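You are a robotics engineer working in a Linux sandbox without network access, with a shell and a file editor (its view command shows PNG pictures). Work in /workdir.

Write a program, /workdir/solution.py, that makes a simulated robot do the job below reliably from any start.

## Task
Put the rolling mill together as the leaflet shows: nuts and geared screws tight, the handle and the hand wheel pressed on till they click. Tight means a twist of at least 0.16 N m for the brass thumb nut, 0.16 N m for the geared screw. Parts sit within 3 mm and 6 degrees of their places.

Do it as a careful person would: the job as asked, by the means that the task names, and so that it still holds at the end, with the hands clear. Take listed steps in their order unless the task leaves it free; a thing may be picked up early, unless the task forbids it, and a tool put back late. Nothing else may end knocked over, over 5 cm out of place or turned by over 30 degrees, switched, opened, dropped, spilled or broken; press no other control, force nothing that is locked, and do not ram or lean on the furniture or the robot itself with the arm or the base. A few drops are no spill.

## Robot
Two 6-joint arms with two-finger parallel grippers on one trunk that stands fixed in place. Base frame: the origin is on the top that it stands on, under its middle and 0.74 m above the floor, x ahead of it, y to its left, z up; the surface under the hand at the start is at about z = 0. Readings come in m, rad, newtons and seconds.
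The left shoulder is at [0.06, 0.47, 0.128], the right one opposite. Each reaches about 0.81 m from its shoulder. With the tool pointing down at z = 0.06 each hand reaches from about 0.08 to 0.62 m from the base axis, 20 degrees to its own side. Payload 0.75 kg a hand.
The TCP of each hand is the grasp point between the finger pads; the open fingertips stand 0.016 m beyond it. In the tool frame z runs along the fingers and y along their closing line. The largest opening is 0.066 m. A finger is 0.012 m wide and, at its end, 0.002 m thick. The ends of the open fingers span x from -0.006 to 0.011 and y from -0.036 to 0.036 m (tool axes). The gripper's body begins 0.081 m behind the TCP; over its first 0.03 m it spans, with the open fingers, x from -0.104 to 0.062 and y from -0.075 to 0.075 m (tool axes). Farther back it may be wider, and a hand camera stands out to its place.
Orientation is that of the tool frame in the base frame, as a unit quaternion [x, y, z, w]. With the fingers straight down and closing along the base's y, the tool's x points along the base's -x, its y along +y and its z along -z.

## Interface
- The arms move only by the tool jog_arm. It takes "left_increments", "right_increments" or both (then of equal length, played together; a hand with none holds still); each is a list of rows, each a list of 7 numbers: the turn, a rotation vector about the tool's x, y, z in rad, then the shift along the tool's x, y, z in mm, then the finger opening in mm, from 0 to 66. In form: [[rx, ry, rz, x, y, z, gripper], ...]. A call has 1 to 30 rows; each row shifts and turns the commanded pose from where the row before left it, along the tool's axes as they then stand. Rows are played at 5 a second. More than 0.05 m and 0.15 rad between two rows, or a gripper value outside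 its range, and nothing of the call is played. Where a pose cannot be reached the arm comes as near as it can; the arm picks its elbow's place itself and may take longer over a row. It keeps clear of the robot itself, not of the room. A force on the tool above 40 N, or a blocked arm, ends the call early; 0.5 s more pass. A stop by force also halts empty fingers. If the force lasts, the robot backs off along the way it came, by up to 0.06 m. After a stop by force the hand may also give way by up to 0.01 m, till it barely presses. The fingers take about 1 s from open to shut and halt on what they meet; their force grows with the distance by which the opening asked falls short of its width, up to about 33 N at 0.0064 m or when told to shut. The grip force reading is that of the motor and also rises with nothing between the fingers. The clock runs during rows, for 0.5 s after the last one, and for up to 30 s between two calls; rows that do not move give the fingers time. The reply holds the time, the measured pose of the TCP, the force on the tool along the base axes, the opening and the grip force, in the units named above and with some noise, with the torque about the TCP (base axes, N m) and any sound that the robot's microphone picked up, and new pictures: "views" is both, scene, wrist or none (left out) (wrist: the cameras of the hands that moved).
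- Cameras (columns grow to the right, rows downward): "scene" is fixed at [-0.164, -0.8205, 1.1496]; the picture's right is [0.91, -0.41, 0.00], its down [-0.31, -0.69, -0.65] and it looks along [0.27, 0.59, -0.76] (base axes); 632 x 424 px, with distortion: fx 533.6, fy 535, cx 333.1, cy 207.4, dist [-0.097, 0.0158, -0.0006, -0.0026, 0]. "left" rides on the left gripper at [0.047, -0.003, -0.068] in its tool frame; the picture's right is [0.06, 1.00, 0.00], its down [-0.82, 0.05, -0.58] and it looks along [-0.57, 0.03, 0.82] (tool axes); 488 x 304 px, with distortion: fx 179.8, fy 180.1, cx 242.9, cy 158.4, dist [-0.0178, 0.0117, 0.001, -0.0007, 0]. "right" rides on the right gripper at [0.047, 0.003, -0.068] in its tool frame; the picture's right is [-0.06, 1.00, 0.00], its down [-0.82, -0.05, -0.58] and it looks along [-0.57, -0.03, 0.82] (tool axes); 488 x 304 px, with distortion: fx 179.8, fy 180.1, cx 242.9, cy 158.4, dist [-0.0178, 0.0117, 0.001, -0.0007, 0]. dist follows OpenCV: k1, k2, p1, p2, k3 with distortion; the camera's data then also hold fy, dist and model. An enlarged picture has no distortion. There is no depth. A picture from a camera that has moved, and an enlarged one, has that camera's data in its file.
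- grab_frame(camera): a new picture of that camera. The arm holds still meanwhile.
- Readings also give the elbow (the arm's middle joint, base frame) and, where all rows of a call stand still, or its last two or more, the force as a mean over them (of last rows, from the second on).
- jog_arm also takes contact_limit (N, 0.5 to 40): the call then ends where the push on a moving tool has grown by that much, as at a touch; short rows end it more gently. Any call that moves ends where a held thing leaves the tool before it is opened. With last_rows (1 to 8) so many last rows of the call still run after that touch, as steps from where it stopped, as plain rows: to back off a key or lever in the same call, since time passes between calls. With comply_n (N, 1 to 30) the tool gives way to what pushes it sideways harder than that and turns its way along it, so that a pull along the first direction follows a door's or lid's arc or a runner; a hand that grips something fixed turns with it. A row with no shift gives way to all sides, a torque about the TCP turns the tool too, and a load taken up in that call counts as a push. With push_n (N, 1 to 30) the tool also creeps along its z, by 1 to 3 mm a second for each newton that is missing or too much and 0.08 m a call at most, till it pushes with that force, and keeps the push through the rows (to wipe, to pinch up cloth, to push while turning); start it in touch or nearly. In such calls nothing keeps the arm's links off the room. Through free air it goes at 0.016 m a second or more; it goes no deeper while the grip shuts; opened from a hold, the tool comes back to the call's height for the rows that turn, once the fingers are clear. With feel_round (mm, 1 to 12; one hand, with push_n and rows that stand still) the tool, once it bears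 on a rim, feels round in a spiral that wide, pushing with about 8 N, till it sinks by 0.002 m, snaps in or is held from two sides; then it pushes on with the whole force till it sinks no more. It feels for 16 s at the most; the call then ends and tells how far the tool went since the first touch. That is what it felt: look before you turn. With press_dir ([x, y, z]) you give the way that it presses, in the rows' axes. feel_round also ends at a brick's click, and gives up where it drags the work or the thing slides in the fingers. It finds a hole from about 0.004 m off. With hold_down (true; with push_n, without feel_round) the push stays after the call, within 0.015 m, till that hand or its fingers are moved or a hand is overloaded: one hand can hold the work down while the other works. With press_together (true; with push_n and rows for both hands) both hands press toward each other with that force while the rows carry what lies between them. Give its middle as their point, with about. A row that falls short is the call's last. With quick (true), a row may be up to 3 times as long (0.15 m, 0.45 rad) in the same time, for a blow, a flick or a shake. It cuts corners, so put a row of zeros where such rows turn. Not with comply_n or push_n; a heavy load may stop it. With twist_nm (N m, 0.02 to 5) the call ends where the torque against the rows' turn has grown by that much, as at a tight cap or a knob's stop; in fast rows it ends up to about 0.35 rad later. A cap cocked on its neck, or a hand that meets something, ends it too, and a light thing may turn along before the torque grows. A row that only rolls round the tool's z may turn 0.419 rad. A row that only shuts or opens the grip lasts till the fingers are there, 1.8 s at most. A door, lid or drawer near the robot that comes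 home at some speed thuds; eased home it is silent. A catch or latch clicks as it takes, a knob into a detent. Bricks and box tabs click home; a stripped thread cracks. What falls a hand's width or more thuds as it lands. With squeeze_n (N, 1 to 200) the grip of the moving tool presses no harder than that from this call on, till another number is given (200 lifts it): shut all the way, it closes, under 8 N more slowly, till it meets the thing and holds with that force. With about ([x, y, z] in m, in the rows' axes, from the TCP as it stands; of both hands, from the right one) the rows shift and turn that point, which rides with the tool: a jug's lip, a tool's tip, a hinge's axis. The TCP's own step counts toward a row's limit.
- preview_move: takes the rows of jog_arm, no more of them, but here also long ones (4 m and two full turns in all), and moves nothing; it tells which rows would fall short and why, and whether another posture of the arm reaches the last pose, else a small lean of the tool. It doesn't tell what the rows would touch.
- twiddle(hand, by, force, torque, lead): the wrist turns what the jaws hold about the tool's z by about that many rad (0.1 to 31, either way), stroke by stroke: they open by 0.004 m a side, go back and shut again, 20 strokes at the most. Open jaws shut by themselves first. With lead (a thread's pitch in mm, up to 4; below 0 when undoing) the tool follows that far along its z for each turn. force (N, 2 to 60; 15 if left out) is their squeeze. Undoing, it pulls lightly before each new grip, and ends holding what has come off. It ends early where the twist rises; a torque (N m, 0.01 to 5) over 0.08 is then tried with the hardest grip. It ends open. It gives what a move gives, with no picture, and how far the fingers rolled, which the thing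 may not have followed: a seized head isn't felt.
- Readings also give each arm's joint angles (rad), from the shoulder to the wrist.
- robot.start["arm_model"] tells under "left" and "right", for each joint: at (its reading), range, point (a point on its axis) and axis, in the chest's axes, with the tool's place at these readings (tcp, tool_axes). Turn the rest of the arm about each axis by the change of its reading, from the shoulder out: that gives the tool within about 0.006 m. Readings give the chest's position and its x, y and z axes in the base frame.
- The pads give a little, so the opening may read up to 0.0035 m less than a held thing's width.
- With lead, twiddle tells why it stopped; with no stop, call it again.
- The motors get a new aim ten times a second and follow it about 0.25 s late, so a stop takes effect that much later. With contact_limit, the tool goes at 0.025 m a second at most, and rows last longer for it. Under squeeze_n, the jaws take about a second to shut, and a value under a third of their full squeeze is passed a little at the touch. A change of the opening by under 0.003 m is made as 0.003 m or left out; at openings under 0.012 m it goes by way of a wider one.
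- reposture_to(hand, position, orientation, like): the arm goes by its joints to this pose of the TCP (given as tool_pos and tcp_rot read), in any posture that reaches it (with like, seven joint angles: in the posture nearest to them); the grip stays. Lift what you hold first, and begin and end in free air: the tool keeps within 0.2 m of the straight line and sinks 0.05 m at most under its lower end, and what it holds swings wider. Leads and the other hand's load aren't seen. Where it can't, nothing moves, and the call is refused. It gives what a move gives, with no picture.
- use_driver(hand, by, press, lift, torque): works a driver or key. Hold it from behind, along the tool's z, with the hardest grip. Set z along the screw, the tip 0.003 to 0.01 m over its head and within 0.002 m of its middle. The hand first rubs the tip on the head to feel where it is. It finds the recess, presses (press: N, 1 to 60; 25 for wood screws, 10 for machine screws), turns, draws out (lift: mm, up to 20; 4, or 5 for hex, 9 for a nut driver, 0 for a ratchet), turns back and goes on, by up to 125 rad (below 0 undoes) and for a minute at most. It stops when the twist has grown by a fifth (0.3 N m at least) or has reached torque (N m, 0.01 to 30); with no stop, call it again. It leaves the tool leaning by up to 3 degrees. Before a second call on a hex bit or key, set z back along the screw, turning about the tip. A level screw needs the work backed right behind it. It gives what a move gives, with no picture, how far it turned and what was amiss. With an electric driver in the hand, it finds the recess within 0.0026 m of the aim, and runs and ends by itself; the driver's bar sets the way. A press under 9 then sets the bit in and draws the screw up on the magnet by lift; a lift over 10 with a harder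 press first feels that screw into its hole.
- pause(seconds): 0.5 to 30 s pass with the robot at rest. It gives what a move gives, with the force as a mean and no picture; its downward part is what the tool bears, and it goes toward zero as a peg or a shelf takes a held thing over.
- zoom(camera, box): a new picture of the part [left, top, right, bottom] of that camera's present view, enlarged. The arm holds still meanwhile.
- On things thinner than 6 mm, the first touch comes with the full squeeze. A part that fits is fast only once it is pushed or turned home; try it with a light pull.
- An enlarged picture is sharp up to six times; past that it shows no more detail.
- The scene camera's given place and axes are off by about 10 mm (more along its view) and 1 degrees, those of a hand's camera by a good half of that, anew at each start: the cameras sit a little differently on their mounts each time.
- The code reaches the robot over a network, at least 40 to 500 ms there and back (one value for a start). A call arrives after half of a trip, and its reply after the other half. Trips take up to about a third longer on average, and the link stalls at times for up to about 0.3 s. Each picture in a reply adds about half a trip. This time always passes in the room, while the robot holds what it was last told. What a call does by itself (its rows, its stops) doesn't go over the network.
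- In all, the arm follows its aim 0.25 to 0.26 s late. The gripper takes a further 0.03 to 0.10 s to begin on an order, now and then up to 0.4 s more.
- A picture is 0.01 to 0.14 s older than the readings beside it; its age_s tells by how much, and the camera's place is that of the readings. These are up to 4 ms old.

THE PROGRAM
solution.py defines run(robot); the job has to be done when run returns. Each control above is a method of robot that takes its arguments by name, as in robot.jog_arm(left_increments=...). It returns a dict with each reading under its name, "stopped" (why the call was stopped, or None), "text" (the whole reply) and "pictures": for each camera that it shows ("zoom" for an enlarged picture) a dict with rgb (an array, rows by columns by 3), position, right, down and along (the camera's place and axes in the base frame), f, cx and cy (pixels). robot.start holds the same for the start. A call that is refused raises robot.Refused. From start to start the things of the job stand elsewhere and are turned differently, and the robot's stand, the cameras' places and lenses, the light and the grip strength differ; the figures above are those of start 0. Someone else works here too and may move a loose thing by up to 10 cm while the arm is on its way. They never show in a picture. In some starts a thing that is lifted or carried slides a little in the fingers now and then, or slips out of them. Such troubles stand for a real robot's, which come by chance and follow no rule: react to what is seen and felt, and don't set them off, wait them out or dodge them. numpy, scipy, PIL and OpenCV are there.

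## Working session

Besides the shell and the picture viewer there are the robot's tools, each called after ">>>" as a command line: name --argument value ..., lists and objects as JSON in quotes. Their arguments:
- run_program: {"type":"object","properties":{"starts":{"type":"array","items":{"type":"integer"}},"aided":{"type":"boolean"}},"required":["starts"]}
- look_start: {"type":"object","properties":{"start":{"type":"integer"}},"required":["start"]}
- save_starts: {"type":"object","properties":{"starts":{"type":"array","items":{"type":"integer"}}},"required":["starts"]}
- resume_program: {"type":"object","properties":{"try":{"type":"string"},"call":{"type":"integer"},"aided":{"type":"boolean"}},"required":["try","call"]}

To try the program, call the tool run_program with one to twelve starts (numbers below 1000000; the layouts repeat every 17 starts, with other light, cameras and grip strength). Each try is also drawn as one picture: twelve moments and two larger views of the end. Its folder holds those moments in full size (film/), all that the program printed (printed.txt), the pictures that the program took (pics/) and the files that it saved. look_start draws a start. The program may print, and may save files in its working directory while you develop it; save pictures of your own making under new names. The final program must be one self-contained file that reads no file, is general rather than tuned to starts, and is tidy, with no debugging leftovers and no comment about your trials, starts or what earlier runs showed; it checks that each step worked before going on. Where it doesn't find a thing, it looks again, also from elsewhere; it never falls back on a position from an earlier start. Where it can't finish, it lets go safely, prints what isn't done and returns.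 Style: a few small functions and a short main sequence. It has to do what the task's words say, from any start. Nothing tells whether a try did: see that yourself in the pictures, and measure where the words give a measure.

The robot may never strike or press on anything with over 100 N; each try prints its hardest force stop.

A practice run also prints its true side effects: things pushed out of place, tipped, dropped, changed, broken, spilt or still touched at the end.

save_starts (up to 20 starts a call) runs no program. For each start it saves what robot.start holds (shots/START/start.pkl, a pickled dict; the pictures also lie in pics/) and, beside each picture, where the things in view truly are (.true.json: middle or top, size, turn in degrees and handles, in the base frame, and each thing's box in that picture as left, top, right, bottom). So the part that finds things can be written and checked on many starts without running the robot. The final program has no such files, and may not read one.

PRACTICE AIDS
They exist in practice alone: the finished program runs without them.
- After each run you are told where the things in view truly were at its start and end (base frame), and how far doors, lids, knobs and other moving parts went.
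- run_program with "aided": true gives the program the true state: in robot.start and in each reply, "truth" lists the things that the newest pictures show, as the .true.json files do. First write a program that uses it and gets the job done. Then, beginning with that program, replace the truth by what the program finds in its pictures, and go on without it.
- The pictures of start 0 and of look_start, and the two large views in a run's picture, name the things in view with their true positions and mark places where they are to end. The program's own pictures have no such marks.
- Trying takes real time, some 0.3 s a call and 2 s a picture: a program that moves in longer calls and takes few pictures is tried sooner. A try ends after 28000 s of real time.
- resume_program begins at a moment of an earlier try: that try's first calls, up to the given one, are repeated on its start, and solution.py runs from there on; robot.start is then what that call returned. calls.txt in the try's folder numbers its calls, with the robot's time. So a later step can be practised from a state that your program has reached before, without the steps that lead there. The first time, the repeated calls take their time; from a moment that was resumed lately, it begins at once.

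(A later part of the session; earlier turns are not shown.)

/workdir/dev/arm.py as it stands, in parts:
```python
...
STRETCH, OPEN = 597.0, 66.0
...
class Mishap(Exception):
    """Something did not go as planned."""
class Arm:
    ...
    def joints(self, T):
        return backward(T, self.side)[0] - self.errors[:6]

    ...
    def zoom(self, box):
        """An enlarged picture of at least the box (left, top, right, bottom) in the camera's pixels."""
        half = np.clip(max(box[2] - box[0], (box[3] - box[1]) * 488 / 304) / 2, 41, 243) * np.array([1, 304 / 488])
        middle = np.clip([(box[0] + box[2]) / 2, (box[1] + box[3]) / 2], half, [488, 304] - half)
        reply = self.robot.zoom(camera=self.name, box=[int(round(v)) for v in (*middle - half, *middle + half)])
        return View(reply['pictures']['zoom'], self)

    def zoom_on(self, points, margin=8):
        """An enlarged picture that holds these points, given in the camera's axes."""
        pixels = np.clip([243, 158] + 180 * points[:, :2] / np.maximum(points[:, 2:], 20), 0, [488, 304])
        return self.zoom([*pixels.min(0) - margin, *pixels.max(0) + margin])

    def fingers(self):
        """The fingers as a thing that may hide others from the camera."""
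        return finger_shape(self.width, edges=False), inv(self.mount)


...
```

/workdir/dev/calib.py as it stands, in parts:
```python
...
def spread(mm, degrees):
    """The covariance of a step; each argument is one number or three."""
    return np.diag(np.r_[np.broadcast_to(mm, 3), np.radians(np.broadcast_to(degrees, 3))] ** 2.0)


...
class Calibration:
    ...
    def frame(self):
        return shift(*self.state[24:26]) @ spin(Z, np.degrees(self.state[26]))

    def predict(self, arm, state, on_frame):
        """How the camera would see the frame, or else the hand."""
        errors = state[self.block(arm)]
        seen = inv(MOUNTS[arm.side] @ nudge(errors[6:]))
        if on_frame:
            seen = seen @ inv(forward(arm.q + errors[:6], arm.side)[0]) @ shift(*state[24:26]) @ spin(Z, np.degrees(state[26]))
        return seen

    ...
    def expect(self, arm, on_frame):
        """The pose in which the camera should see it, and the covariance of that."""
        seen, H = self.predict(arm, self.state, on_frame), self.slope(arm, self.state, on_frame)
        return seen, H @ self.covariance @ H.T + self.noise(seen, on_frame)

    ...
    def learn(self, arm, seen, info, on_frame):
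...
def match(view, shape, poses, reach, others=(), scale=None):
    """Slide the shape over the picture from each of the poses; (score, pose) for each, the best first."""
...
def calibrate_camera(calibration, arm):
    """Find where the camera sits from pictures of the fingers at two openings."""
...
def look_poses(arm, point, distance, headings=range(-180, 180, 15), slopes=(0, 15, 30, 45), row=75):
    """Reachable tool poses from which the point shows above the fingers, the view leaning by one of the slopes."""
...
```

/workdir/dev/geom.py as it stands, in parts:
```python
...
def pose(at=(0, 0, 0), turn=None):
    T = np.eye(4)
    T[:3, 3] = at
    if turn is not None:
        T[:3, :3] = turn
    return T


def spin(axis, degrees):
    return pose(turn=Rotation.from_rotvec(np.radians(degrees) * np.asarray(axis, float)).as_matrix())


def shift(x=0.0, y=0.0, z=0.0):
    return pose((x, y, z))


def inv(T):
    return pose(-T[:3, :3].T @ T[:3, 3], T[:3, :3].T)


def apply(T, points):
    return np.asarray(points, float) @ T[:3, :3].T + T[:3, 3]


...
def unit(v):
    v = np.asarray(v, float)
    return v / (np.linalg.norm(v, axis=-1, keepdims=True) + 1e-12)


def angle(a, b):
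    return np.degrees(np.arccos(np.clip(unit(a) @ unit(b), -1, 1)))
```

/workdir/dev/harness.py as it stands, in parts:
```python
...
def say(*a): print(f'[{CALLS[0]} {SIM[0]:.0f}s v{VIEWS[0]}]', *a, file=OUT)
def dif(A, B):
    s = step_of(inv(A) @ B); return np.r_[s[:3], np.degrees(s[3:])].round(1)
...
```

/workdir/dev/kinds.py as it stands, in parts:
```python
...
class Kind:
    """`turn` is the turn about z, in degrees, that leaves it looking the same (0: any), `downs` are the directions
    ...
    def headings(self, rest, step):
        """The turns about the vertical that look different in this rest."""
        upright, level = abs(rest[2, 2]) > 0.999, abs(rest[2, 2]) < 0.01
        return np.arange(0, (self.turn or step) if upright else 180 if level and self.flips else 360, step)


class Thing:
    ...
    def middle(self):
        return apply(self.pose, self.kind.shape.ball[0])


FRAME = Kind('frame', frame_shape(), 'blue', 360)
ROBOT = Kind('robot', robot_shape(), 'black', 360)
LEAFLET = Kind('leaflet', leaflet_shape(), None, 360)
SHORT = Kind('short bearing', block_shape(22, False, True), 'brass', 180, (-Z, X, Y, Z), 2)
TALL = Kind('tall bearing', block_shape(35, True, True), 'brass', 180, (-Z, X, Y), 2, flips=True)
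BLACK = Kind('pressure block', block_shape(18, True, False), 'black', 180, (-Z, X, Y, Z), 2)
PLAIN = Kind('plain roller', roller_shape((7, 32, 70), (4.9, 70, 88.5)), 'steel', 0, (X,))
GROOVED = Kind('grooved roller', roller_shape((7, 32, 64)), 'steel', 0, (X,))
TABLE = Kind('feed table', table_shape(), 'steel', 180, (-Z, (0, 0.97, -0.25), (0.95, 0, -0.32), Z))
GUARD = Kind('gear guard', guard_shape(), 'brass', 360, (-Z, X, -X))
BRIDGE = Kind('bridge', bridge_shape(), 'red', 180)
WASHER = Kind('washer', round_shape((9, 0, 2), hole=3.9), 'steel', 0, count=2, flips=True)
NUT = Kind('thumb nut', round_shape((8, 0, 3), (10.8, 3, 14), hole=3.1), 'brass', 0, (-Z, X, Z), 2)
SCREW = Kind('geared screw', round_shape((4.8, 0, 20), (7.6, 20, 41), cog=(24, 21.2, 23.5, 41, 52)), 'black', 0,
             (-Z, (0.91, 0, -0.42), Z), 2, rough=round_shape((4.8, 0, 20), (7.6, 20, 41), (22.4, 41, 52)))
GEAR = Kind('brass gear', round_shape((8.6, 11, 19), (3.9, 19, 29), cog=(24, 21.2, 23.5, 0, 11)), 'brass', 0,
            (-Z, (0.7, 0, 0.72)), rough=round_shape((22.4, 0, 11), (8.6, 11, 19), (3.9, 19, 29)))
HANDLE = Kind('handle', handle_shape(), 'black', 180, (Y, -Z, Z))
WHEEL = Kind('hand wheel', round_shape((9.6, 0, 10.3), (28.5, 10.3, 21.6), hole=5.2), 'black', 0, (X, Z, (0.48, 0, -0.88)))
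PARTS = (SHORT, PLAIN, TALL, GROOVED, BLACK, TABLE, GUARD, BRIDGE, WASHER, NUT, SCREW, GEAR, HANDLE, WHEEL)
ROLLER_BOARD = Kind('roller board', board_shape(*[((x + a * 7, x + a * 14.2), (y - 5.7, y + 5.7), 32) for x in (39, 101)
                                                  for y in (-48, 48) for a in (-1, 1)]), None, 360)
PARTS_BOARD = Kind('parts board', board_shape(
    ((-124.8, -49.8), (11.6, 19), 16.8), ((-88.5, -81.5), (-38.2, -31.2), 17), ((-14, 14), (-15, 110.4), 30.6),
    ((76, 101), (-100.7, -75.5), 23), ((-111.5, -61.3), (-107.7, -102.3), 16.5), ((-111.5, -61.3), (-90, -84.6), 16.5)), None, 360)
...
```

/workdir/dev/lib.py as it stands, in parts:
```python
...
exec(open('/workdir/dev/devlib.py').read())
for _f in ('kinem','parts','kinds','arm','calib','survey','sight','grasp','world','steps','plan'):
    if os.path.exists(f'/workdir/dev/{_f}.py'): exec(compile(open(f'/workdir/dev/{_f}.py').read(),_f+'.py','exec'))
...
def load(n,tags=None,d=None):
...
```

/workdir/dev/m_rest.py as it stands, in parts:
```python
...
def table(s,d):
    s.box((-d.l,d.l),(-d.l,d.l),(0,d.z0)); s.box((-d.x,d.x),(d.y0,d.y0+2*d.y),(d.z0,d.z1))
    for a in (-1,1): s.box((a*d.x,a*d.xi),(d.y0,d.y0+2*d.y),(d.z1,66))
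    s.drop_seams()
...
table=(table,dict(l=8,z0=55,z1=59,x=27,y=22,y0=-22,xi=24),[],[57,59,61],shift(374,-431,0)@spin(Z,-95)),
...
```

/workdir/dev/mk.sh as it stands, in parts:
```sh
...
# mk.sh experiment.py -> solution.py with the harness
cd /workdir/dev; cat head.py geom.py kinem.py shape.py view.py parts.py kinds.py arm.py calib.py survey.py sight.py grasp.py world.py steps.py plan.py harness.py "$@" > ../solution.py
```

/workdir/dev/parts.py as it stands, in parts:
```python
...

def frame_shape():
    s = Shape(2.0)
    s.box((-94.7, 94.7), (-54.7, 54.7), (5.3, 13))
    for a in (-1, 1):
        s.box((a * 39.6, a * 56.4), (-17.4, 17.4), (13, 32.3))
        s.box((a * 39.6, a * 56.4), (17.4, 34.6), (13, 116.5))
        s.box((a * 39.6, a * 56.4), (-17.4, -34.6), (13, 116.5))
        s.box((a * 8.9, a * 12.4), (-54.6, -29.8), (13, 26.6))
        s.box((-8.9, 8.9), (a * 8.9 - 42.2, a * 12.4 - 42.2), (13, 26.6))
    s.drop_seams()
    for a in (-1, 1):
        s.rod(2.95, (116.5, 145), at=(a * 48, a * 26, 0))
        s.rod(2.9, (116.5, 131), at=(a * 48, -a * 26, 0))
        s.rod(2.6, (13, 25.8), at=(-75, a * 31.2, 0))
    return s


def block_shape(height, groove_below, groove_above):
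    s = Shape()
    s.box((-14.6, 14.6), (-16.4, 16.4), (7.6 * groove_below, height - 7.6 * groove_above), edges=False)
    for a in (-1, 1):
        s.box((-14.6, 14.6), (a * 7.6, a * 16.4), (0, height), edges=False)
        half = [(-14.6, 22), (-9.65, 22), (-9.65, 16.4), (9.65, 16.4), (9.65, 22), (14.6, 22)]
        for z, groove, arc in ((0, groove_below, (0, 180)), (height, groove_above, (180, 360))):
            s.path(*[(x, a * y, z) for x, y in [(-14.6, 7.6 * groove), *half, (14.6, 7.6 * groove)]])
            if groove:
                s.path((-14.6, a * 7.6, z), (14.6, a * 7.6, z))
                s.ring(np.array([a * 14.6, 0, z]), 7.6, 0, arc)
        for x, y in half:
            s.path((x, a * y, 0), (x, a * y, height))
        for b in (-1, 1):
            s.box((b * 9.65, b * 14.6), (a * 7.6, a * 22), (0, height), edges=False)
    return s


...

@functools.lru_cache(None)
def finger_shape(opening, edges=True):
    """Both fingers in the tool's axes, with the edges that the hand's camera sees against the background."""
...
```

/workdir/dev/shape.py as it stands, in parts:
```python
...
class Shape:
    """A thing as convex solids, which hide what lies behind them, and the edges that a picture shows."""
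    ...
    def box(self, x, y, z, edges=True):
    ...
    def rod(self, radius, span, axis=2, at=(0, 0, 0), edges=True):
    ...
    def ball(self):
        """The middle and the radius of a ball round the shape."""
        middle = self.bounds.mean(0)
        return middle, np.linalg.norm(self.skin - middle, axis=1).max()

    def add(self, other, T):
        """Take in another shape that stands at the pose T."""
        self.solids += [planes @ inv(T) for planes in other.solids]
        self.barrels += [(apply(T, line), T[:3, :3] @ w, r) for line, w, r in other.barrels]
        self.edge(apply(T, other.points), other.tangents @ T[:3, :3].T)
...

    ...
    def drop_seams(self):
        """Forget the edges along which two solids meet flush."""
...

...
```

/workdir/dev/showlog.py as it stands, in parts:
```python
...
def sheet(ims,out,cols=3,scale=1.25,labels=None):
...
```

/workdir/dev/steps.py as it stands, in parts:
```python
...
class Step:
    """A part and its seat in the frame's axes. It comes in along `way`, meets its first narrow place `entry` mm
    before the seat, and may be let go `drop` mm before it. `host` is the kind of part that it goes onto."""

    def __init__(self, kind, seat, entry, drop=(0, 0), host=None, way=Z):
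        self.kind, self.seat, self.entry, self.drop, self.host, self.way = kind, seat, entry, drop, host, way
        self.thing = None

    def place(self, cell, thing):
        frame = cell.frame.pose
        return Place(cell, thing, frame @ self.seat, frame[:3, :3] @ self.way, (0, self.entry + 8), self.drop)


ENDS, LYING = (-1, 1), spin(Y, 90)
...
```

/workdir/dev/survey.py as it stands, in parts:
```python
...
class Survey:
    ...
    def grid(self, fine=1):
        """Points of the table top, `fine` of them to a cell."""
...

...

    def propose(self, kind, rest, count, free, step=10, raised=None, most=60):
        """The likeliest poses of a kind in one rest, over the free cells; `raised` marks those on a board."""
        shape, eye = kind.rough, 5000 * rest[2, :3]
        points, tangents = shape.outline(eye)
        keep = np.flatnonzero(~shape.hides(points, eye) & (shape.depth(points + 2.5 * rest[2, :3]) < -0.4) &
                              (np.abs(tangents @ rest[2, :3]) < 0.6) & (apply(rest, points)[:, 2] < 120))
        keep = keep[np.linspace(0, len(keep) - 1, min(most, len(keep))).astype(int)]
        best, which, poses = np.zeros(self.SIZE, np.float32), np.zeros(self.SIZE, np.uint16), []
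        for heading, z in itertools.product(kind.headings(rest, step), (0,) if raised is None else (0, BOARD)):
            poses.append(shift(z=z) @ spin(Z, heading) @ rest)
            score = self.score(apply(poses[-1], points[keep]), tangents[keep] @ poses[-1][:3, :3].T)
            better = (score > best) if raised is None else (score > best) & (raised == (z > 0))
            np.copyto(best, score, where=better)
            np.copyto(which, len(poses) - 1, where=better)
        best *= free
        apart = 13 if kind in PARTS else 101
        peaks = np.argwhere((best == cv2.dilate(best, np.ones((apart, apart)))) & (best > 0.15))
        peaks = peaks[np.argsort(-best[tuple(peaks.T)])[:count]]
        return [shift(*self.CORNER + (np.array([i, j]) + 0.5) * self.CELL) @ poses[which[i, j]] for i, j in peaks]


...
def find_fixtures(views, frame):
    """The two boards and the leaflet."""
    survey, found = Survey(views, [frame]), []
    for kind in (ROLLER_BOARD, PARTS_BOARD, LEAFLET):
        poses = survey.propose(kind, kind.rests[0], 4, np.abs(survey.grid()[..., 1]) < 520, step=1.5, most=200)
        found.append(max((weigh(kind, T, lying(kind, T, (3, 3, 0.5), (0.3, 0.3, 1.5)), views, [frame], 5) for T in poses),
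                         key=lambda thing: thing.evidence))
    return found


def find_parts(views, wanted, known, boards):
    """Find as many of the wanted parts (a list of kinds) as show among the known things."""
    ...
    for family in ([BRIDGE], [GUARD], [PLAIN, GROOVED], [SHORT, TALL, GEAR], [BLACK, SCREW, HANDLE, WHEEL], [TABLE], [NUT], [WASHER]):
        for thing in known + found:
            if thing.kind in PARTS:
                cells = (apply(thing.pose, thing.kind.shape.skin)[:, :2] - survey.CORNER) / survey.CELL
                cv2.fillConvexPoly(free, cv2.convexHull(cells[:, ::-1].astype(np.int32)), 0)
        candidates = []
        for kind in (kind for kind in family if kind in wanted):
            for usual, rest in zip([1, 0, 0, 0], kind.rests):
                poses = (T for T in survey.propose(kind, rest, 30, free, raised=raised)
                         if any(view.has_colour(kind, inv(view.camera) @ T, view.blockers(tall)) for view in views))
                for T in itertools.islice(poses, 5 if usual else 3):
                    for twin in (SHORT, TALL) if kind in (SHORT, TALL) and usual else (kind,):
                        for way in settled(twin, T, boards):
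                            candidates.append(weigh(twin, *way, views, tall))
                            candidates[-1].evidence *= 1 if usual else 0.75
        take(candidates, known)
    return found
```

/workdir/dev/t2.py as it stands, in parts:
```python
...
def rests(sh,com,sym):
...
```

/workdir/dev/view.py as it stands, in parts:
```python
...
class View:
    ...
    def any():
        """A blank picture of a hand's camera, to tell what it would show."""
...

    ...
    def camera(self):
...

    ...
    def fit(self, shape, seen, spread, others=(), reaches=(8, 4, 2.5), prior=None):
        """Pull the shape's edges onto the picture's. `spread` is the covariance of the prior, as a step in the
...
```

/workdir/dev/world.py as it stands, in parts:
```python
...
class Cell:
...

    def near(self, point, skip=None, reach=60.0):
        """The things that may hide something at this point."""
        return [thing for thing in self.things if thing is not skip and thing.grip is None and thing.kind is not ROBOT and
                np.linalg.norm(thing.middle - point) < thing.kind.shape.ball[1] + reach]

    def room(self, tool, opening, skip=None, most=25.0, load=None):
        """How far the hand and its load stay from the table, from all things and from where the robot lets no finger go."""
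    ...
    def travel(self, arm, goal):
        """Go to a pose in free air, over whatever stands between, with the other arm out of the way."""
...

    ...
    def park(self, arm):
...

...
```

```bash
cd /workdir; python3 - <<'E'
import json,glob
seen={}
for f in glob.glob('shots/0/pics/*.true.json')+glob.glob('shots/3/pics/*.true.json'):
    for t in json.load(open(f))['things']:
        seen.setdefault((f[6],t['name'],tuple(t['centre'])),t)
for k,t in sorted(seen.items()): print(k[0],{a:b for a,b in t.items() if a not in('box',)})
E
```

```text
0 {'name': 'black pressure block', 'centre': [0.142, 0.228, 0.009], 'size': [0.029, 0.044, 0.018], 'yaw': -108.0, 'tilt': 0, 'foot_top_z': [0.0, 0.018]}
0 {'name': 'black pressure block', 'centre': [0.522, 0.302, 0.009], 'size': [0.029, 0.044, 0.018], 'yaw': 99.0, 'tilt': 0, 'foot_top_z': [0.0, 0.018]}
0 {'name': 'brass gear', 'centre': [0.142, -0.237, 0.015], 'size': [0.047, 0.047, 0.03], 'yaw': 160.0, 'tilt': 0, 'foot_top_z': [0.0, 0.03]}
0 {'name': 'brass thumb nut', 'centre': [0.276, -0.239, 0.016], 'size': [0.023, 0.022, 0.014], 'yaw': -83.0, 'tilt': 0, 'foot_top_z': [0.009, 0.023]}
0 {'name': 'feed table', 'centre': [0.374, -0.431, 0.033], 'size': [0.054, 0.044, 0.066], 'yaw': -95.0, 'tilt': 0, 'foot_top_z': [0.0, 0.066]}
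0 {'name': 'gear guard', 'centre': [0.276, 0.413, 0.058], 'size': [0.019, 0.08, 0.097], 'yaw': -90.0, 'tilt': 0, 'foot_top_z': [0.009, 0.106]}
0 {'name': 'grooved roller', 'centre': [0.445, 0.317, 0.032], 'size': [0.032, 0.032, 0.141], 'yaw': -180.0, 'tilt': 90, 'foot_top_z': [0.015, 0.049]}
0 {'name': 'mill frame', 'centre': [0.279, 0.048, 0.073], 'size': [0.19, 0.11, 0.146], 'yaw': -95.0, 'tilt': 0, 'foot_top_z': [0.0, 0.146]}
0 {'name': 'mill washer', 'centre': [0.239, -0.197, 0.018], 'size': [0.018, 0.017, 0.002], 'yaw': -90.0, 'tilt': 0, 'foot_top_z': [0.017, 0.019]}
0 {'name': 'mill washer', 'centre': [0.281, -0.197, 0.018], 'size': [0.018, 0.017, 0.002], 'yaw': -90.0, 'tilt': 0, 'foot_top_z': [0.017, 0.019]}
0 {'name': 'plain roller', 'centre': [0.383, 0.304, 0.032], 'size': [0.032, 0.032, 0.167], 'yaw': -180.0, 'tilt': 90, 'foot_top_z': [0.015, 0.049]}
0 {'name': 'red bridge', 'centre': [0.432, -0.157, 0.03], 'size': [0.124, 0.074, 0.042], 'yaw': -90.0, 'tilt': 0, 'foot_top_z': [0.009, 0.051]}
0 {'name': 'short bronze bearing', 'centre': [0.15, 0.169, 0.011], 'size': [0.029, 0.044, 0.022], 'yaw': 75.0, 'tilt': 0, 'foot_top_z': [0.0, 0.022]}
0 {'name': 'short bronze bearing', 'centre': [0.188, 0.521, 0.011], 'size': [0.029, 0.044, 0.022], 'yaw': 25.0, 'tilt': 0, 'foot_top_z': [0.0, 0.022]}
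0 {'name': 'tall bronze bearing', 'centre': [0.406, 0.106, 0.018], 'size': [0.029, 0.044, 0.035], 'yaw': 41.0, 'tilt': 0, 'foot_top_z': [0.0, 0.035]}
0 {'name': 'tall bronze bearing', 'centre': [0.424, -0.039, 0.018], 'size': [0.029, 0.044, 0.035], 'yaw': -80.0, 'tilt': 0, 'foot_top_z': [0.0, 0.035]}
3 {'name': 'black pressure block', 'centre': [0.199, 0.338, 0.015], 'size': [0.029, 0.044, 0.018], 'yaw': -84.0, 'tilt': 17, 'foot_top_z': [0.0, 0.03]}
3 {'name': 'black pressure block', 'centre': [0.47, 0.032, 0.009], 'size': [0.029, 0.044, 0.018], 'yaw': 51.0, 'tilt': 0, 'foot_top_z': [0.0, 0.018]}
3 {'name': 'brass gear', 'centre': [0.243, -0.141, 0.024], 'size': [0.047, 0.047, 0.03], 'yaw': -46.0, 'tilt': 0, 'foot_top_z': [0.009, 0.039]}
3 {'name': 'brass thumb nut', 'centre': [0.133, -0.36, 0.007], 'size': [0.023, 0.022, 0.014], 'yaw': -71.0, 'tilt': 0, 'foot_top_z': [0.0, 0.014]}
3 {'name': 'feed table', 'centre': [0.421, -0.289, 0.042], 'size': [0.054, 0.044, 0.066], 'yaw': 83.0, 'tilt': 0, 'foot_top_z': [0.009, 0.075]}
3 {'name': 'gear guard', 'centre': [0.271, 0.395, 0.058], 'size': [0.019, 0.08, 0.097], 'yaw': -90.0, 'tilt': 0, 'foot_top_z': [0.009, 0.106]}
3 {'name': 'grooved roller', 'centre': [0.439, 0.297, 0.032], 'size': [0.032, 0.032, 0.141], 'yaw': 180.0, 'tilt': 90, 'foot_top_z': [0.015, 0.049]}
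3 {'name': 'mill frame', 'centre': [0.304, 0.04, 0.073], 'size': [0.19, 0.11, 0.146], 'yaw': -90.0, 'tilt': 0, 'foot_top_z': [0.0, 0.146]}
3 {'name': 'mill washer', 'centre': [0.236, -0.215, 0.018], 'size': [0.018, 0.017, 0.002], 'yaw': -90.0, 'tilt': 0, 'foot_top_z': [0.017, 0.019]}
3 {'name': 'mill washer', 'centre': [0.278, -0.215, 0.018], 'size': [0.018, 0.017, 0.002], 'yaw': -90.0, 'tilt': 0, 'foot_top_z': [0.017, 0.019]}
3 {'name': 'plain roller', 'centre': [0.377, 0.284, 0.032], 'size': [0.032, 0.032, 0.167], 'yaw': 180.0, 'tilt': 90, 'foot_top_z': [0.015, 0.049]}
3 {'name': 'red bridge', 'centre': [0.429, -0.175, 0.03], 'size': [0.124, 0.074, 0.042], 'yaw': -90.0, 'tilt': 0, 'foot_top_z': [0.009, 0.051]}
3 {'name': 'short bronze bearing', 'centre': [0.143, 0.056, 0.011], 'size': [0.029, 0.044, 0.022], 'yaw': -2.0, 'tilt': 0, 'foot_top_z': [0.0, 0.022]}
3 {'name': 'short bronze bearing', 'centre': [0.168, -0.026, 0.011], 'size': [0.029, 0.044, 0.022], 'yaw': -30.0, 'tilt': 0, 'foot_top_z': [0.0, 0.022]}
3 {'name': 'tall bronze bearing', 'centre': [0.39, 0.464, 0.015], 'size': [0.029, 0.044, 0.035], 'yaw': -85.0, 'tilt': 90, 'foot_top_z': [0.0, 0.029]}
3 {'name': 'tall bronze bearing', 'centre': [0.603, 0.382, 0.018], 'size': [0.029, 0.044, 0.035], 'yaw': -173.0, 'tilt': 0, 'foot_top_z': [0.0, 0.035]}
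```

View /workdir/runs/016_start0/film.png

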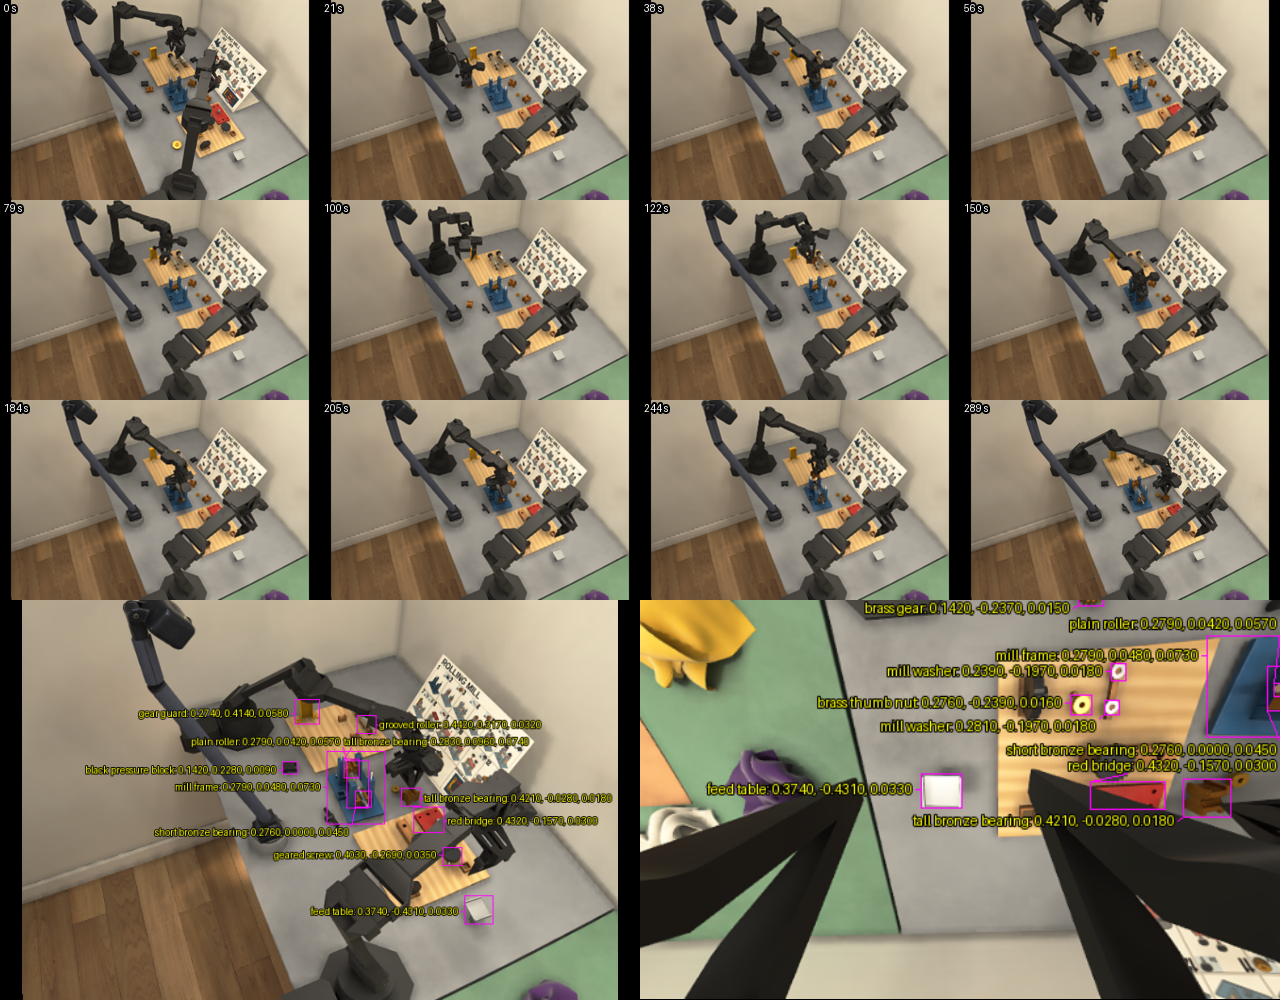

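```bash
cd /workdir/dev; python3 - <<'E'
from lib import *
for n in range(15):
    try: W=pickle.load(open(f'world{n}.pkl','rb'))
    except Exception as e: print(n,e); continue
    print(n,[(a[:7],b[:2,3].round().tolist(),round(np.degrees(np.arctan2(b[1,0],b[0,0])))) for a,b,_ in W[:4]])
E
cat t3.py; cat showlog.py | head -20
```

```text
0 [('frame', [279.0, 49.0], -94), ('roller ', [341.0, 312.0], 0), ('parts b', [346.0, -211.0], 0), ('leaflet', [515.0, 35.0], 1)]
1 [('frame', [299.0, 30.0], -90), ('roller ', [338.0, 316.0], -3), ('parts b', [340.0, -232.0], -1), ('leaflet', [509.0, 31.0], 1)]
2 [('frame', [293.0, 33.0], -90), ('roller ', [351.0, 325.0], 1), ('parts b', [339.0, -225.0], 1), ('leaflet', [520.0, 38.0], -3)]
3 [('frame', [306.0, 42.0], -90), ('roller ', [338.0, 293.0], 0), ('parts b', [347.0, -228.0], 0), ('leaflet', [363.0, -559.0], 90)]
4 [('frame', [317.0, -13.0], -86), ('roller ', [343.0, 258.0], 0), ('parts b', [342.0, -282.0], 0), ('leaflet', [518.0, -12.0], 0)]
5 [('frame', [300.0, 34.0], -94), ('roller ', [340.0, 314.0], 0), ('parts b', [345.0, -227.0], 0), ('leaflet', [523.0, 21.0], 0)]
6 [('frame', [295.0, 37.0], -66), ('roller ', [347.0, 307.0], -1), ('parts b', [342.0, -235.0], -1), ('leaflet', [520.0, 36.0], -1)]
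7 [('frame', [305.0, 39.0], -90), ('roller ', [340.0, 296.0], 0), ('parts b', [344.0, -231.0], 0), ('leaflet', [508.0, 31.0], -2)]
8 [('frame', [301.0, 4.0], -88), ('roller ', [345.0, 259.0], 0), ('parts b', [344.0, -280.0], 0), ('leaflet', [367.0, 595.0], -90)]
9 [('frame', [314.0, 47.0], -90), ('roller ', [347.0, 309.0], 0), ('parts b', [345.0, -230.0], 0), ('leaflet', [509.0, 29.0], -3)]
10 [('frame', [322.0, 60.0], -89), ('roller ', [339.0, 313.0], 0), ('parts b', [341.0, -229.0], 0), ('leaflet', [513.0, 60.0], 2)]
11 [('frame', [297.0, 55.0], -92), ('roller ', [342.0, 321.0], 1), ('parts b', [346.0, -231.0], 0), ('leaflet', [522.0, 38.0], -1)]
12 [('frame', [291.0, 44.0], -88), ('roller ', [342.0, 309.0], 0), ('parts b', [334.0, -231.0], 0), ('leaflet', [512.0, 39.0], 0)]
13 [('frame', [310.0, 36.0], -95), ('roller ', [349.0, 322.0], -1), ('parts b', [348.0, -229.0], 1), ('leaflet', [519.0, 59.0], 1)]
14 [('frame', [299.0, 40.0], -90), ('roller ', [355.0, 311.0], -2), ('parts b', [339.0, -231.0], 0), ('leaflet', [514.0, 41.0], 0)]
from lib import *
NM={'short bronze bearing':'short bearing','tall bronze bearing':'tall bearing','black pressure block':'pressure block','red bridge':'bridge','mill washer':'washer','brass thumb nut':'thumb nut'}
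KK={k.name:k for k in PARTS+(FRAME,LEAFLET,ROLLER_BOARD,PARTS_BOARD)}
for n in map(int,sys.argv[1:]):
    V,F=load(n,['survey']); t=time.time(); fr=Thing(FRAME,F)
    if os.path.exists(f'/tmp/fix{n}.pkl'): fx=[Thing(KK[a],b) for a,b in pickle.load(open(f'/tmp/fix{n}.pkl','rb'))]
    else: fx=find_fixtures(V,fr); pickle.dump([(f.kind.name,f.pose) for f in fx],open(f'/tmp/fix{n}.pkl','wb'))
    want=[k for k in PARTS for _ in range(k.count)]
    found=find_parts(V,want,[fr,Thing(ROBOT,np.eye(4))]+fx,fx[:2]); out=[]
    pickle.dump([(f.kind.name,f.pose,f.share) for f in [fr]+fx+found],open(f'/workdir/dev/world{n}.pkl','wb'))
    for f in found: want.remove(f.kind)
    for tt in truth(n)[0:]:
        name=NM.get(tt['name'],tt['name']); c=1000*np.array(tt['centre'])
        if name=='mill frame': continue
        f=min(found,key=lambda f:np.linalg.norm(f.middle-c)); d=np.linalg.norm(f.middle-c)
        tilt=angle(f.pose[:3,2],Z)
        if d>14: out.append(f'MISS {name} {c[:2]}')
        elif f.kind.name!=name or abs(tilt-tt['tilt'])>8: out.append(f'{name} t{tt["tilt"]} as {f.kind.name} t{tilt:.0f}')
    print(n,round(time.time()-t),'s lacking',[k.name for k in want],out,'weak',[(f.kind.name,round(float(f.share),2)) for f in found if f.share<.5],flush=True)
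    ims=[draw(v,[(f.kind.look,inv(v.camera)@f.pose) for f in found],1,1) for v in V]
    sheet(ims,f'../pics/sv{n}.png',4,1)
import pickle,sys,numpy as np,cv2
def sheet(ims,out,cols=3,scale=1.25,labels=None):
    ims=[cv2.resize(i,None,fx=scale,fy=scale,interpolation=cv2.INTER_CUBIC) for i in ims]
    w=max(i.shape[1] for i in ims);h=max(i.shape[0] for i in ims)
    W=np.zeros((((len(ims)+cols-1)//cols)*h,cols*w,3),np.uint8)
    for k,i in enumerate(ims):
        i=np.ascontiguousarray(i)
        if labels: cv2.putText(i,str(labels[k]),(4,16),0,0.55,(255,0,255),1,cv2.LINE_AA)
        W[(k//cols)*h:(k//cols)*h+i.shape[0],(k%cols)*w:(k%cols)*w+i.shape[1]]=i
    cv2.imwrite(out,W[:,:,::-1])
if __name__=='__main__':
    L=pickle.load(open(sys.argv[1],'rb'))
    tags=sys.argv[2].split(',')
    sel=[(i,e) for i,e in enumerate(L) if e['tag'] in tags or str(i) in tags]
    g=float(sys.argv[5]) if len(sys.argv)>5 else 1
    sheet([(255*(e['pic']['rgb']/255)**g).astype(np.uint8) for i,e in sel],'/workdir/pics/m.png',int(sys.argv[3]),float(sys.argv[4]),[f"{i} {e['tag']}" for i,e in sel])
```

```bash
cd /workdir/dev; python3 - <<'E'
from showlog import *
import glob
ims=[cv2.imread(glob.glob(f'/workdir/shots/{n}/pics/*scene.png')[0])[...,::-1] for n in (3,8,15,16)]
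sheet(ims,'/workdir/pics/m.png',2,1.1,[3,8,15,16])
E
```

```text
(no output)
```

View /workdir/pics/m.png

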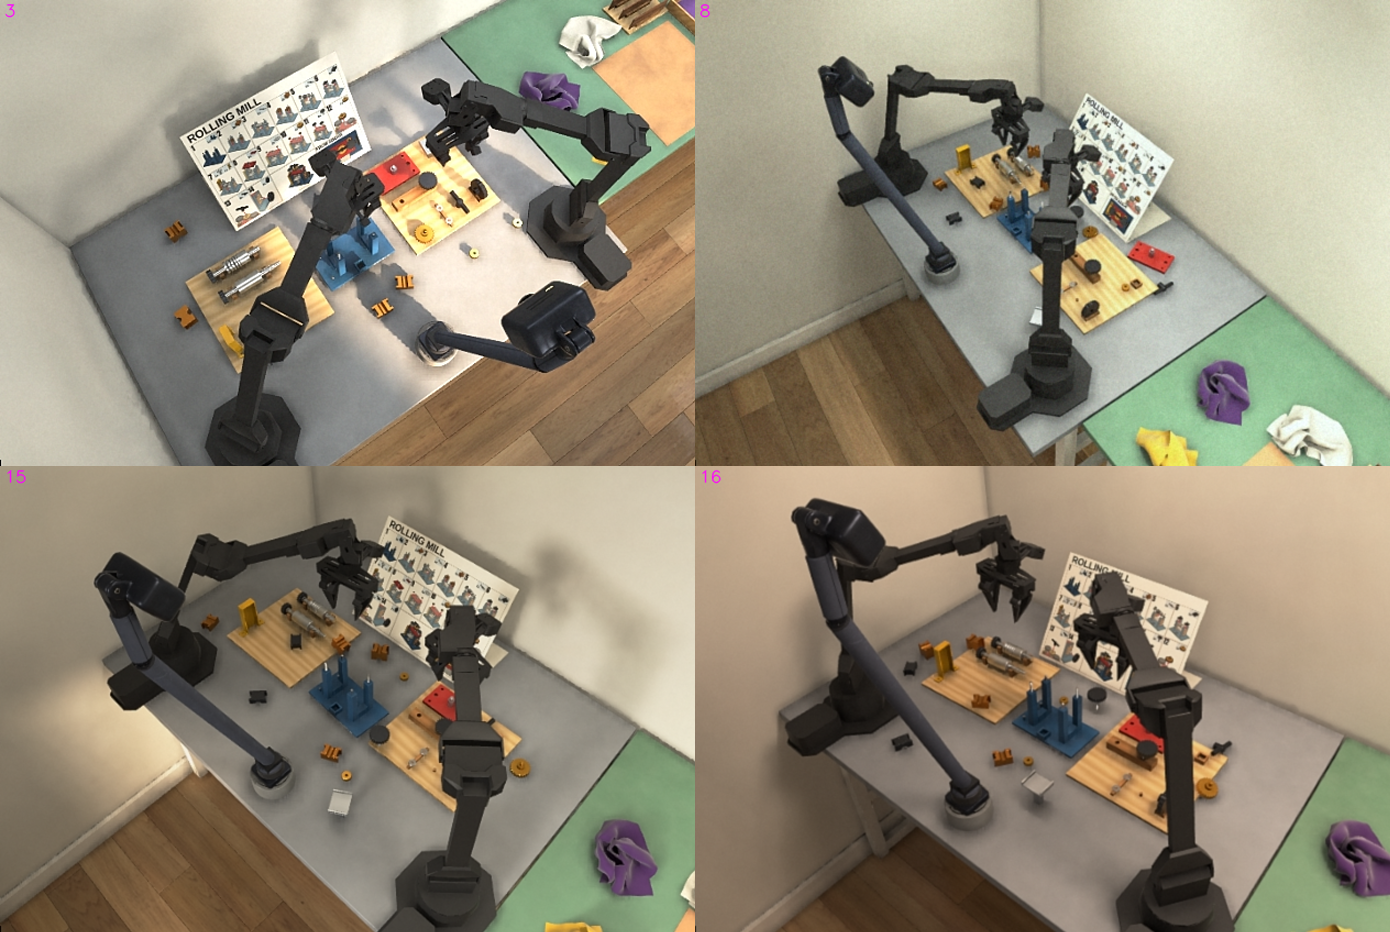

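```bash
cd /workdir/dev; python3 - <<'E'
import re
s=open('parts.py').read()
a=s.index('def frame_shape'); b=s.index('def block_shape')
s=s[:a]+'''def keys_shape():
    """What tells one end of the frame from the other: the feed table's socket and the guard's pins."""
    s = Shape(2.0)
    for a in (-1, 1):
        s.box((a * 8.9, a * 12.4), (-54.6, -29.8), (14, 27.7))
        s.box((-8.9, 8.9), (a * 8.9 - 42.2, a * 12.4 - 42.2), (14, 27.7))
    s.drop_seams()
    for a in (-1, 1):
        s.rod(2.6, (14, 26.8), at=(-75, a * 31.2, 0))
    return s


def frame_shape():
    s = Shape(2.0)
    s.box((-94.7, 94.7), (-54.7, 54.7), (6.3, 14))
    for a in (-1, 1):
        s.box((a * 39.6, a * 56.4), (-17.4, 17.4), (14, 33.6))
        s.box((a * 39.6, a * 56.4), (17.4, 34.6), (14, 117.6))
        s.box((a * 39.6, a * 56.4), (-17.4, -34.6), (14, 117.6))
    s.drop_seams()
    for a in (-1, 1):
        s.rod(2.95, (117.6, 145.3), at=(a * 48, a * 26, 0))
        s.rod(2.9, (117.6, 131.5), at=(a * 48, -a * 26, 0))
    return s.add(keys_shape(), np.eye(4))


'''+s[b:]
s=s.replace('''@functools.lru_cache(None)
def finger_shape''','''def unseen_shape():
    """The space that may be taken before the table has been looked over."""
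    s = Shape(25.0)
    s.box((100, 700), (-620, 620), (0, 110))
    s.box((190, 420), (-150, 200), (0, 150))
    s.box((500, 700), (-300, 330), (0, 280))
    return s


@functools.lru_cache(None)
def finger_shape''')
open('parts.py','w').write(s)

s=open('kinds.py').read()
s=s.replace("LEAFLET = Kind(","UNSEEN = Kind('unseen', unseen_shape(), None, 360)\nLEAFLET = Kind(")
open('kinds.py','w').write(s)

s=open('steps.py').read()
a=s.index('STEPS = ')
s=s[:a]+'''STEPS = [*[Step(SHORT, shift(48 * a, 0, 34), 84, drop=(14, 18)) for a in ENDS],
         Step(PLAIN, shift(z=56.5) @ LYING, 17),
         *[Step(TALL, shift(48 * a, 0, 56), 62, drop=(0, 6)) for a in ENDS],
         Step(GROOVED, shift(z=91.5) @ LYING, 17),
         *[Step(BLACK, shift(48 * a, 0, 91), 27, drop=(8, 12)) for a in ENDS],
         Step(TABLE, shift(0, -42.2, 14), 14),
         Step(GUARD, shift(-75, 0, 14), 13),
         Step(BRIDGE, shift(z=118), 28),
         *[Step(WASHER, shift(48 * a, 26 * a, 128), 18, drop=(3, 9)) for a in ENDS],
         *[Step(NUT, shift(48 * a, 26 * a, 130), 16, drop=(10, 10)) for a in ENDS],
         *[Step(SCREW, shift(48 * a, 0, 109), 19, drop=(14, 14)) for a in ENDS],
         Step(GEAR, shift(z=150), 10),
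         Step(HANDLE, shift(z=169), 11, drop=(3, 9)),
         Step(WHEEL, shift(70, 0, 56.5) @ LYING, 18.5, way=X)]


'''
s=s.replace(''' `host` is the kind of part that it goes onto."""''','"""').replace("drop=(0, 0), host=None, way=Z","drop=(0, 0), way=Z").replace("self.drop, self.host, self.way = kind, seat, entry, drop, host, way","self.drop, self.way = kind, seat, entry, drop, way")
open('steps.py','w').write(s)

s=open('survey.py').read()
s=s.replace('''    def propose(self, kind, rest, count, free, step=10, raised=None, most=60):''','''    def propose(self, kind, rest, count, free, headings, raised=None, most=60):''')
s=s.replace("itertools.product(kind.headings(rest, step),","itertools.product(headings,")
s=s.replace('''    for kind in (ROLLER_BOARD, PARTS_BOARD, LEAFLET):
        poses = survey.propose(kind, kind.rests[0], 4, np.abs(survey.grid()[..., 1]) < 520, step=1.5, most=200)''','''    x, y, _ = np.moveaxis(survey.grid(), 2, 0)
    for kind, free, turn in ((ROLLER_BOARD, abs(y) < 520, 180), (PARTS_BOARD, abs(y) < 520, 180), (LEAFLET, (x > 450) & (abs(y) < 250), 21)):
        poses = survey.propose(kind, kind.rests[0], 4, free, np.arange(-turn, turn, 1.5), most=200)''')
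s=s.replace("survey.propose(kind, rest, 30, free, raised=raised)","survey.propose(kind, rest, 30, free, kind.headings(rest, 10), raised)")
open('survey.py','w').write(s)
E
cat > start.py <<'E'
# ---------------------------------------------------------------- getting to know the place

WIDE = [108, 0, 380, 169]


def look_at(cell, arm, point, distance, headings=(0,), slopes=(0, 5, 10, -10, 15, 20, 25, 30, 35, 40)):
    """A wide picture of the table round a point, from the first of these directions that is free; or None."""
    for T in look_poses(arm, point, distance, headings, slopes):
        if cell.room(T, OPEN) > 15:
            arm.opening = OPEN
            cell.travel(arm, T)
            return arm.zoom(WIDE)
    return None


def blue_spot(view):
    """The point of the table at which the picture's largest blue patch lies, or None."""
    colour = np.log(cv2.GaussianBlur(view.rgb.astype(np.float32), (0, 0), 1.5) + 8)
    blue = colour[..., 2] - colour[..., 0]
    mask = cv2.morphologyEx((blue > np.median(blue) + 0.45).astype(np.uint8), cv2.MORPH_CLOSE, np.ones((5, 5)))
    count, _, stats, middles = cv2.connectedComponentsWithStats(mask)
    if count < 2:
        return None
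    ray = view.camera[:3, :3] @ np.r_[(middles[1 + stats[1:, 4].argmax()] - view.centre) / view.f, 1]
    return view.camera[:3, 3] + ray * (30 - view.camera[2, 3]) / ray[2]


def find_frame(cell):
    """Look for the blue frame between the arms; gives the arm that found it."""
    for point, arm in itertools.product(((300, 20, 50), (300, 150, 50), (300, -110, 50), (180, 20, 50)), cell.arms):
        view = look_at(cell, arm, point, 340, (0, -30 * arm.side, -60 * arm.side), (10, 20, 30, 40))
        spot = view and blue_spot(view)
        if spot is not None:
            poses = [inv(view.camera) @ shift(*spot[:2]) @ spin(Z, heading) for heading in range(0, 360, 4)]
            fits = [view.fit(FRAME.shape, seen, spread(10, 3), [arm.fingers()])
                    for _, seen in match(view, FRAME.shape, poses, 30, [arm.fingers()], scale=2)[:10]]
            seen, info, share = max(fits, key=lambda fit: fit[2], default=(None, None, 0))
            say('find', spot.round(), share)
            if share > 0.45:
                cell.calibration.begin(view.camera @ seen)
                cell.calibration.learn(arm, seen, info, True)
                return arm
    raise Mishap('the frame is not to be found')


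def frame_look(cell, arm):
    """Learn from a picture of the bare frame; gives how much better its keys show as believed than turned round."""
    seen, covariance = cell.calibration.expect(arm, True)
    view, others = arm.zoom_on(apply(seen, FRAME.shape.skin), 12), [arm.fingers()]
    roll = min(12, 3 * np.degrees(np.sqrt(covariance[5, 5])))
    poses = [spin(unit(apply(seen, FRAME.shape.ball[0])), turn) @ seen for turn in np.linspace(-roll, roll, 1 + 2 * int(roll / 1.5))]
    got, info, share = max((view.fit(FRAME.shape, start, covariance, others, (12, 8, 4, 2.5), seen)
                            for _, start in match(view, FRAME.shape, poses, view.f * 0.16, others)[:3]),
                           key=lambda fit: fit[2], default=(None, None, 0))
    if share < 0.4:
        say('frame look failed', share)
        return 0.0
    cell.calibration.learn(arm, got, info, True)
    keys = [view.fit(keys_shape(), T, spread(0.3, 0.1), others + [(FRAME.shape, T)], (2.5,))[2] for T in (got, got @ spin(Z, 180))]
    say(arm.name, 'frame', round(share, 2), dif(got, seen), np.round(keys, 2))
    return keys[0] - keys[1]


def calibrate_joints(cell, arm):
    """Look at the frame from postures that differ as much as they can."""
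    done, vote = [arm.q], 0.0
    for _ in range(5):
        poses = [T for T in look_poses(arm, apply(cell.calibration.frame, (0, 0, 60)), 270, slopes=(10, 25, 40), row=85)
                 if abs(arm.joints(T)[5]) < 2.2 and cell.room(T, OPEN) > 10]
        unlike = np.min([np.linalg.norm((arm.joints(np.array(poses)) - q) * [2, 1, 1, 1, 1.5, 0.6], axis=1) for q in done], axis=0)
        cell.travel(arm, poses[unlike.argmax()])
        done.append(arm.q)
        vote += frame_look(cell, arm)
    if vote < 0:
        cell.calibration.state[26] += np.pi


def overview(cell, turn=0):
    """Pictures from above of all the table that the arms reach; each turn takes them from other places."""
    dx, dy, heading = ((0, 0, 0), (45, 55, 25), (-30, -50, -25))[turn % 3]
    views = [look_at(cell, arm, (x + dx, y + dy, 0), 365, (heading * arm.side, 0, -30 * arm.side))
             for arm, columns in zip(cell.arms, ((150, 400), (-120, -370))) for y, way in zip(columns, (-1, 1))
             for x in (140, 320, 500)[::way]]
    return [view for view in views if view]


def start_up(cell):
    """Calibrate both arms and find all things."""
    unseen = Thing(UNSEEN, np.eye(4))
    cell.things.append(unseen)
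    for arm in cell.arms:
        cell.park(arm)
        calibrate_camera(cell.calibration, arm)
    first = find_frame(cell)
    for arm in sorted(cell.arms, key=lambda each: each is not first):
        calibrate_joints(cell, arm)
    cell.frame = Thing(FRAME, cell.calibration.frame)
    views = overview(cell)
    fixtures = find_fixtures(views, cell.frame)
    cell.things.remove(unseen)
    cell.things, cell.boards = cell.things + [cell.frame] + fixtures, fixtures[:2]
    cell.things += find_parts(views, cell.missing(), cell.things, cell.boards)
    say('world', [(t.kind.name, t.middle.round().tolist(), round(t.share, 2)) for t in cell.things], 'missing', [k.name for k in cell.missing()])


def search(cell, kind, point):
    """Look for a part of this kind: near the point where one was lost, then all over the table."""
    for turn in range(4):
        if point is not None and turn < 2:
            arm = cell.arms[int(point[1] < 0)]
            views = [look_at(cell, arm, (*point[:2], 0), 290, np.array([0, -30, 30, -60, 60]) + heading * arm.side, slopes)
                     for heading, slopes in (((0, (0, 10, 20, 30, 40)), (-70, (20, 30, 40))), ((60, (15, 25, 35)), (-120, (15, 25, 35))))[turn]]
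        else:
            views = overview(cell, turn + 2)
        found = find_parts([view for view in views if view], [each for each in cell.missing() if each is kind or turn > 1], cell.things, cell.boards)
        say('search', turn, [(t.kind.name, t.middle.round().tolist(), round(t.share, 2), round(angle(t.pose[:3, 2], Z))) for t in found])
        cell.things += found
        if any(thing.kind is kind for thing in found):
            return


E
python3 - <<'E'
s=open('/workdir/dev/calib.py').read()
s=s.replace('''    def predict(self, arm, state''','''    def begin(self, frame):
        self.state[24:] = *frame[:2, 3], np.arctan2(frame[1, 0], frame[0, 0])

    def predict(self, arm, state''')
open('/workdir/dev/calib.py','w').write(s)
s=open('/workdir/dev/world.py').read()
s=s.replace('''    def near(self, point''','''    def missing(self):
        """The kinds of the parts whose places are not known."""
        return [kind for kind in PARTS for _ in range(kind.count - sum(thing.kind is kind for thing in self.things))]

    def near(self, point''')
open('/workdir/dev/world.py','w').write(s)
E
sed -i 's/steps.py plan.py/steps.py start.py plan.py/' mk.sh; sed -i "s/'steps','plan'/'steps','start','plan'/" lib.py
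W=3 timeout 500 python3 tp.py 0 7
```

```text
start 0 [278.63  49.07]
  washer          [ 280. -196.   18.] | l c6.6 w18 tilt 45/45 open 34/34 drop 7 0.3s
  geared screw    [ 346. -203.   37.] | r c4.2 w47 tilt 45/45 open 63/63 drop 14 0.2s
  handle          [175.  -0.   9.] | l c10.7 w17 tilt 8/97 open 33/33 drop 3 0.9s
  total 7
start 7 [304.72  39.09]
  washer          [ 278. -216.   18.] | r c7.6 w18 tilt 45/45 open 34/26 drop 9 0.2s
  thumb nut       [  92. -226.    7.] | l c3.5 w22 tilt 37/38 open 38/38 drop 10 0.0s
  geared screw    [ 344. -223.   38.] | r c4.1 w47 tilt 45/45 open 63/63 drop 14 0.2s
  handle          [ 182. -169.   14.] NONE 1.1s
  total 4
```

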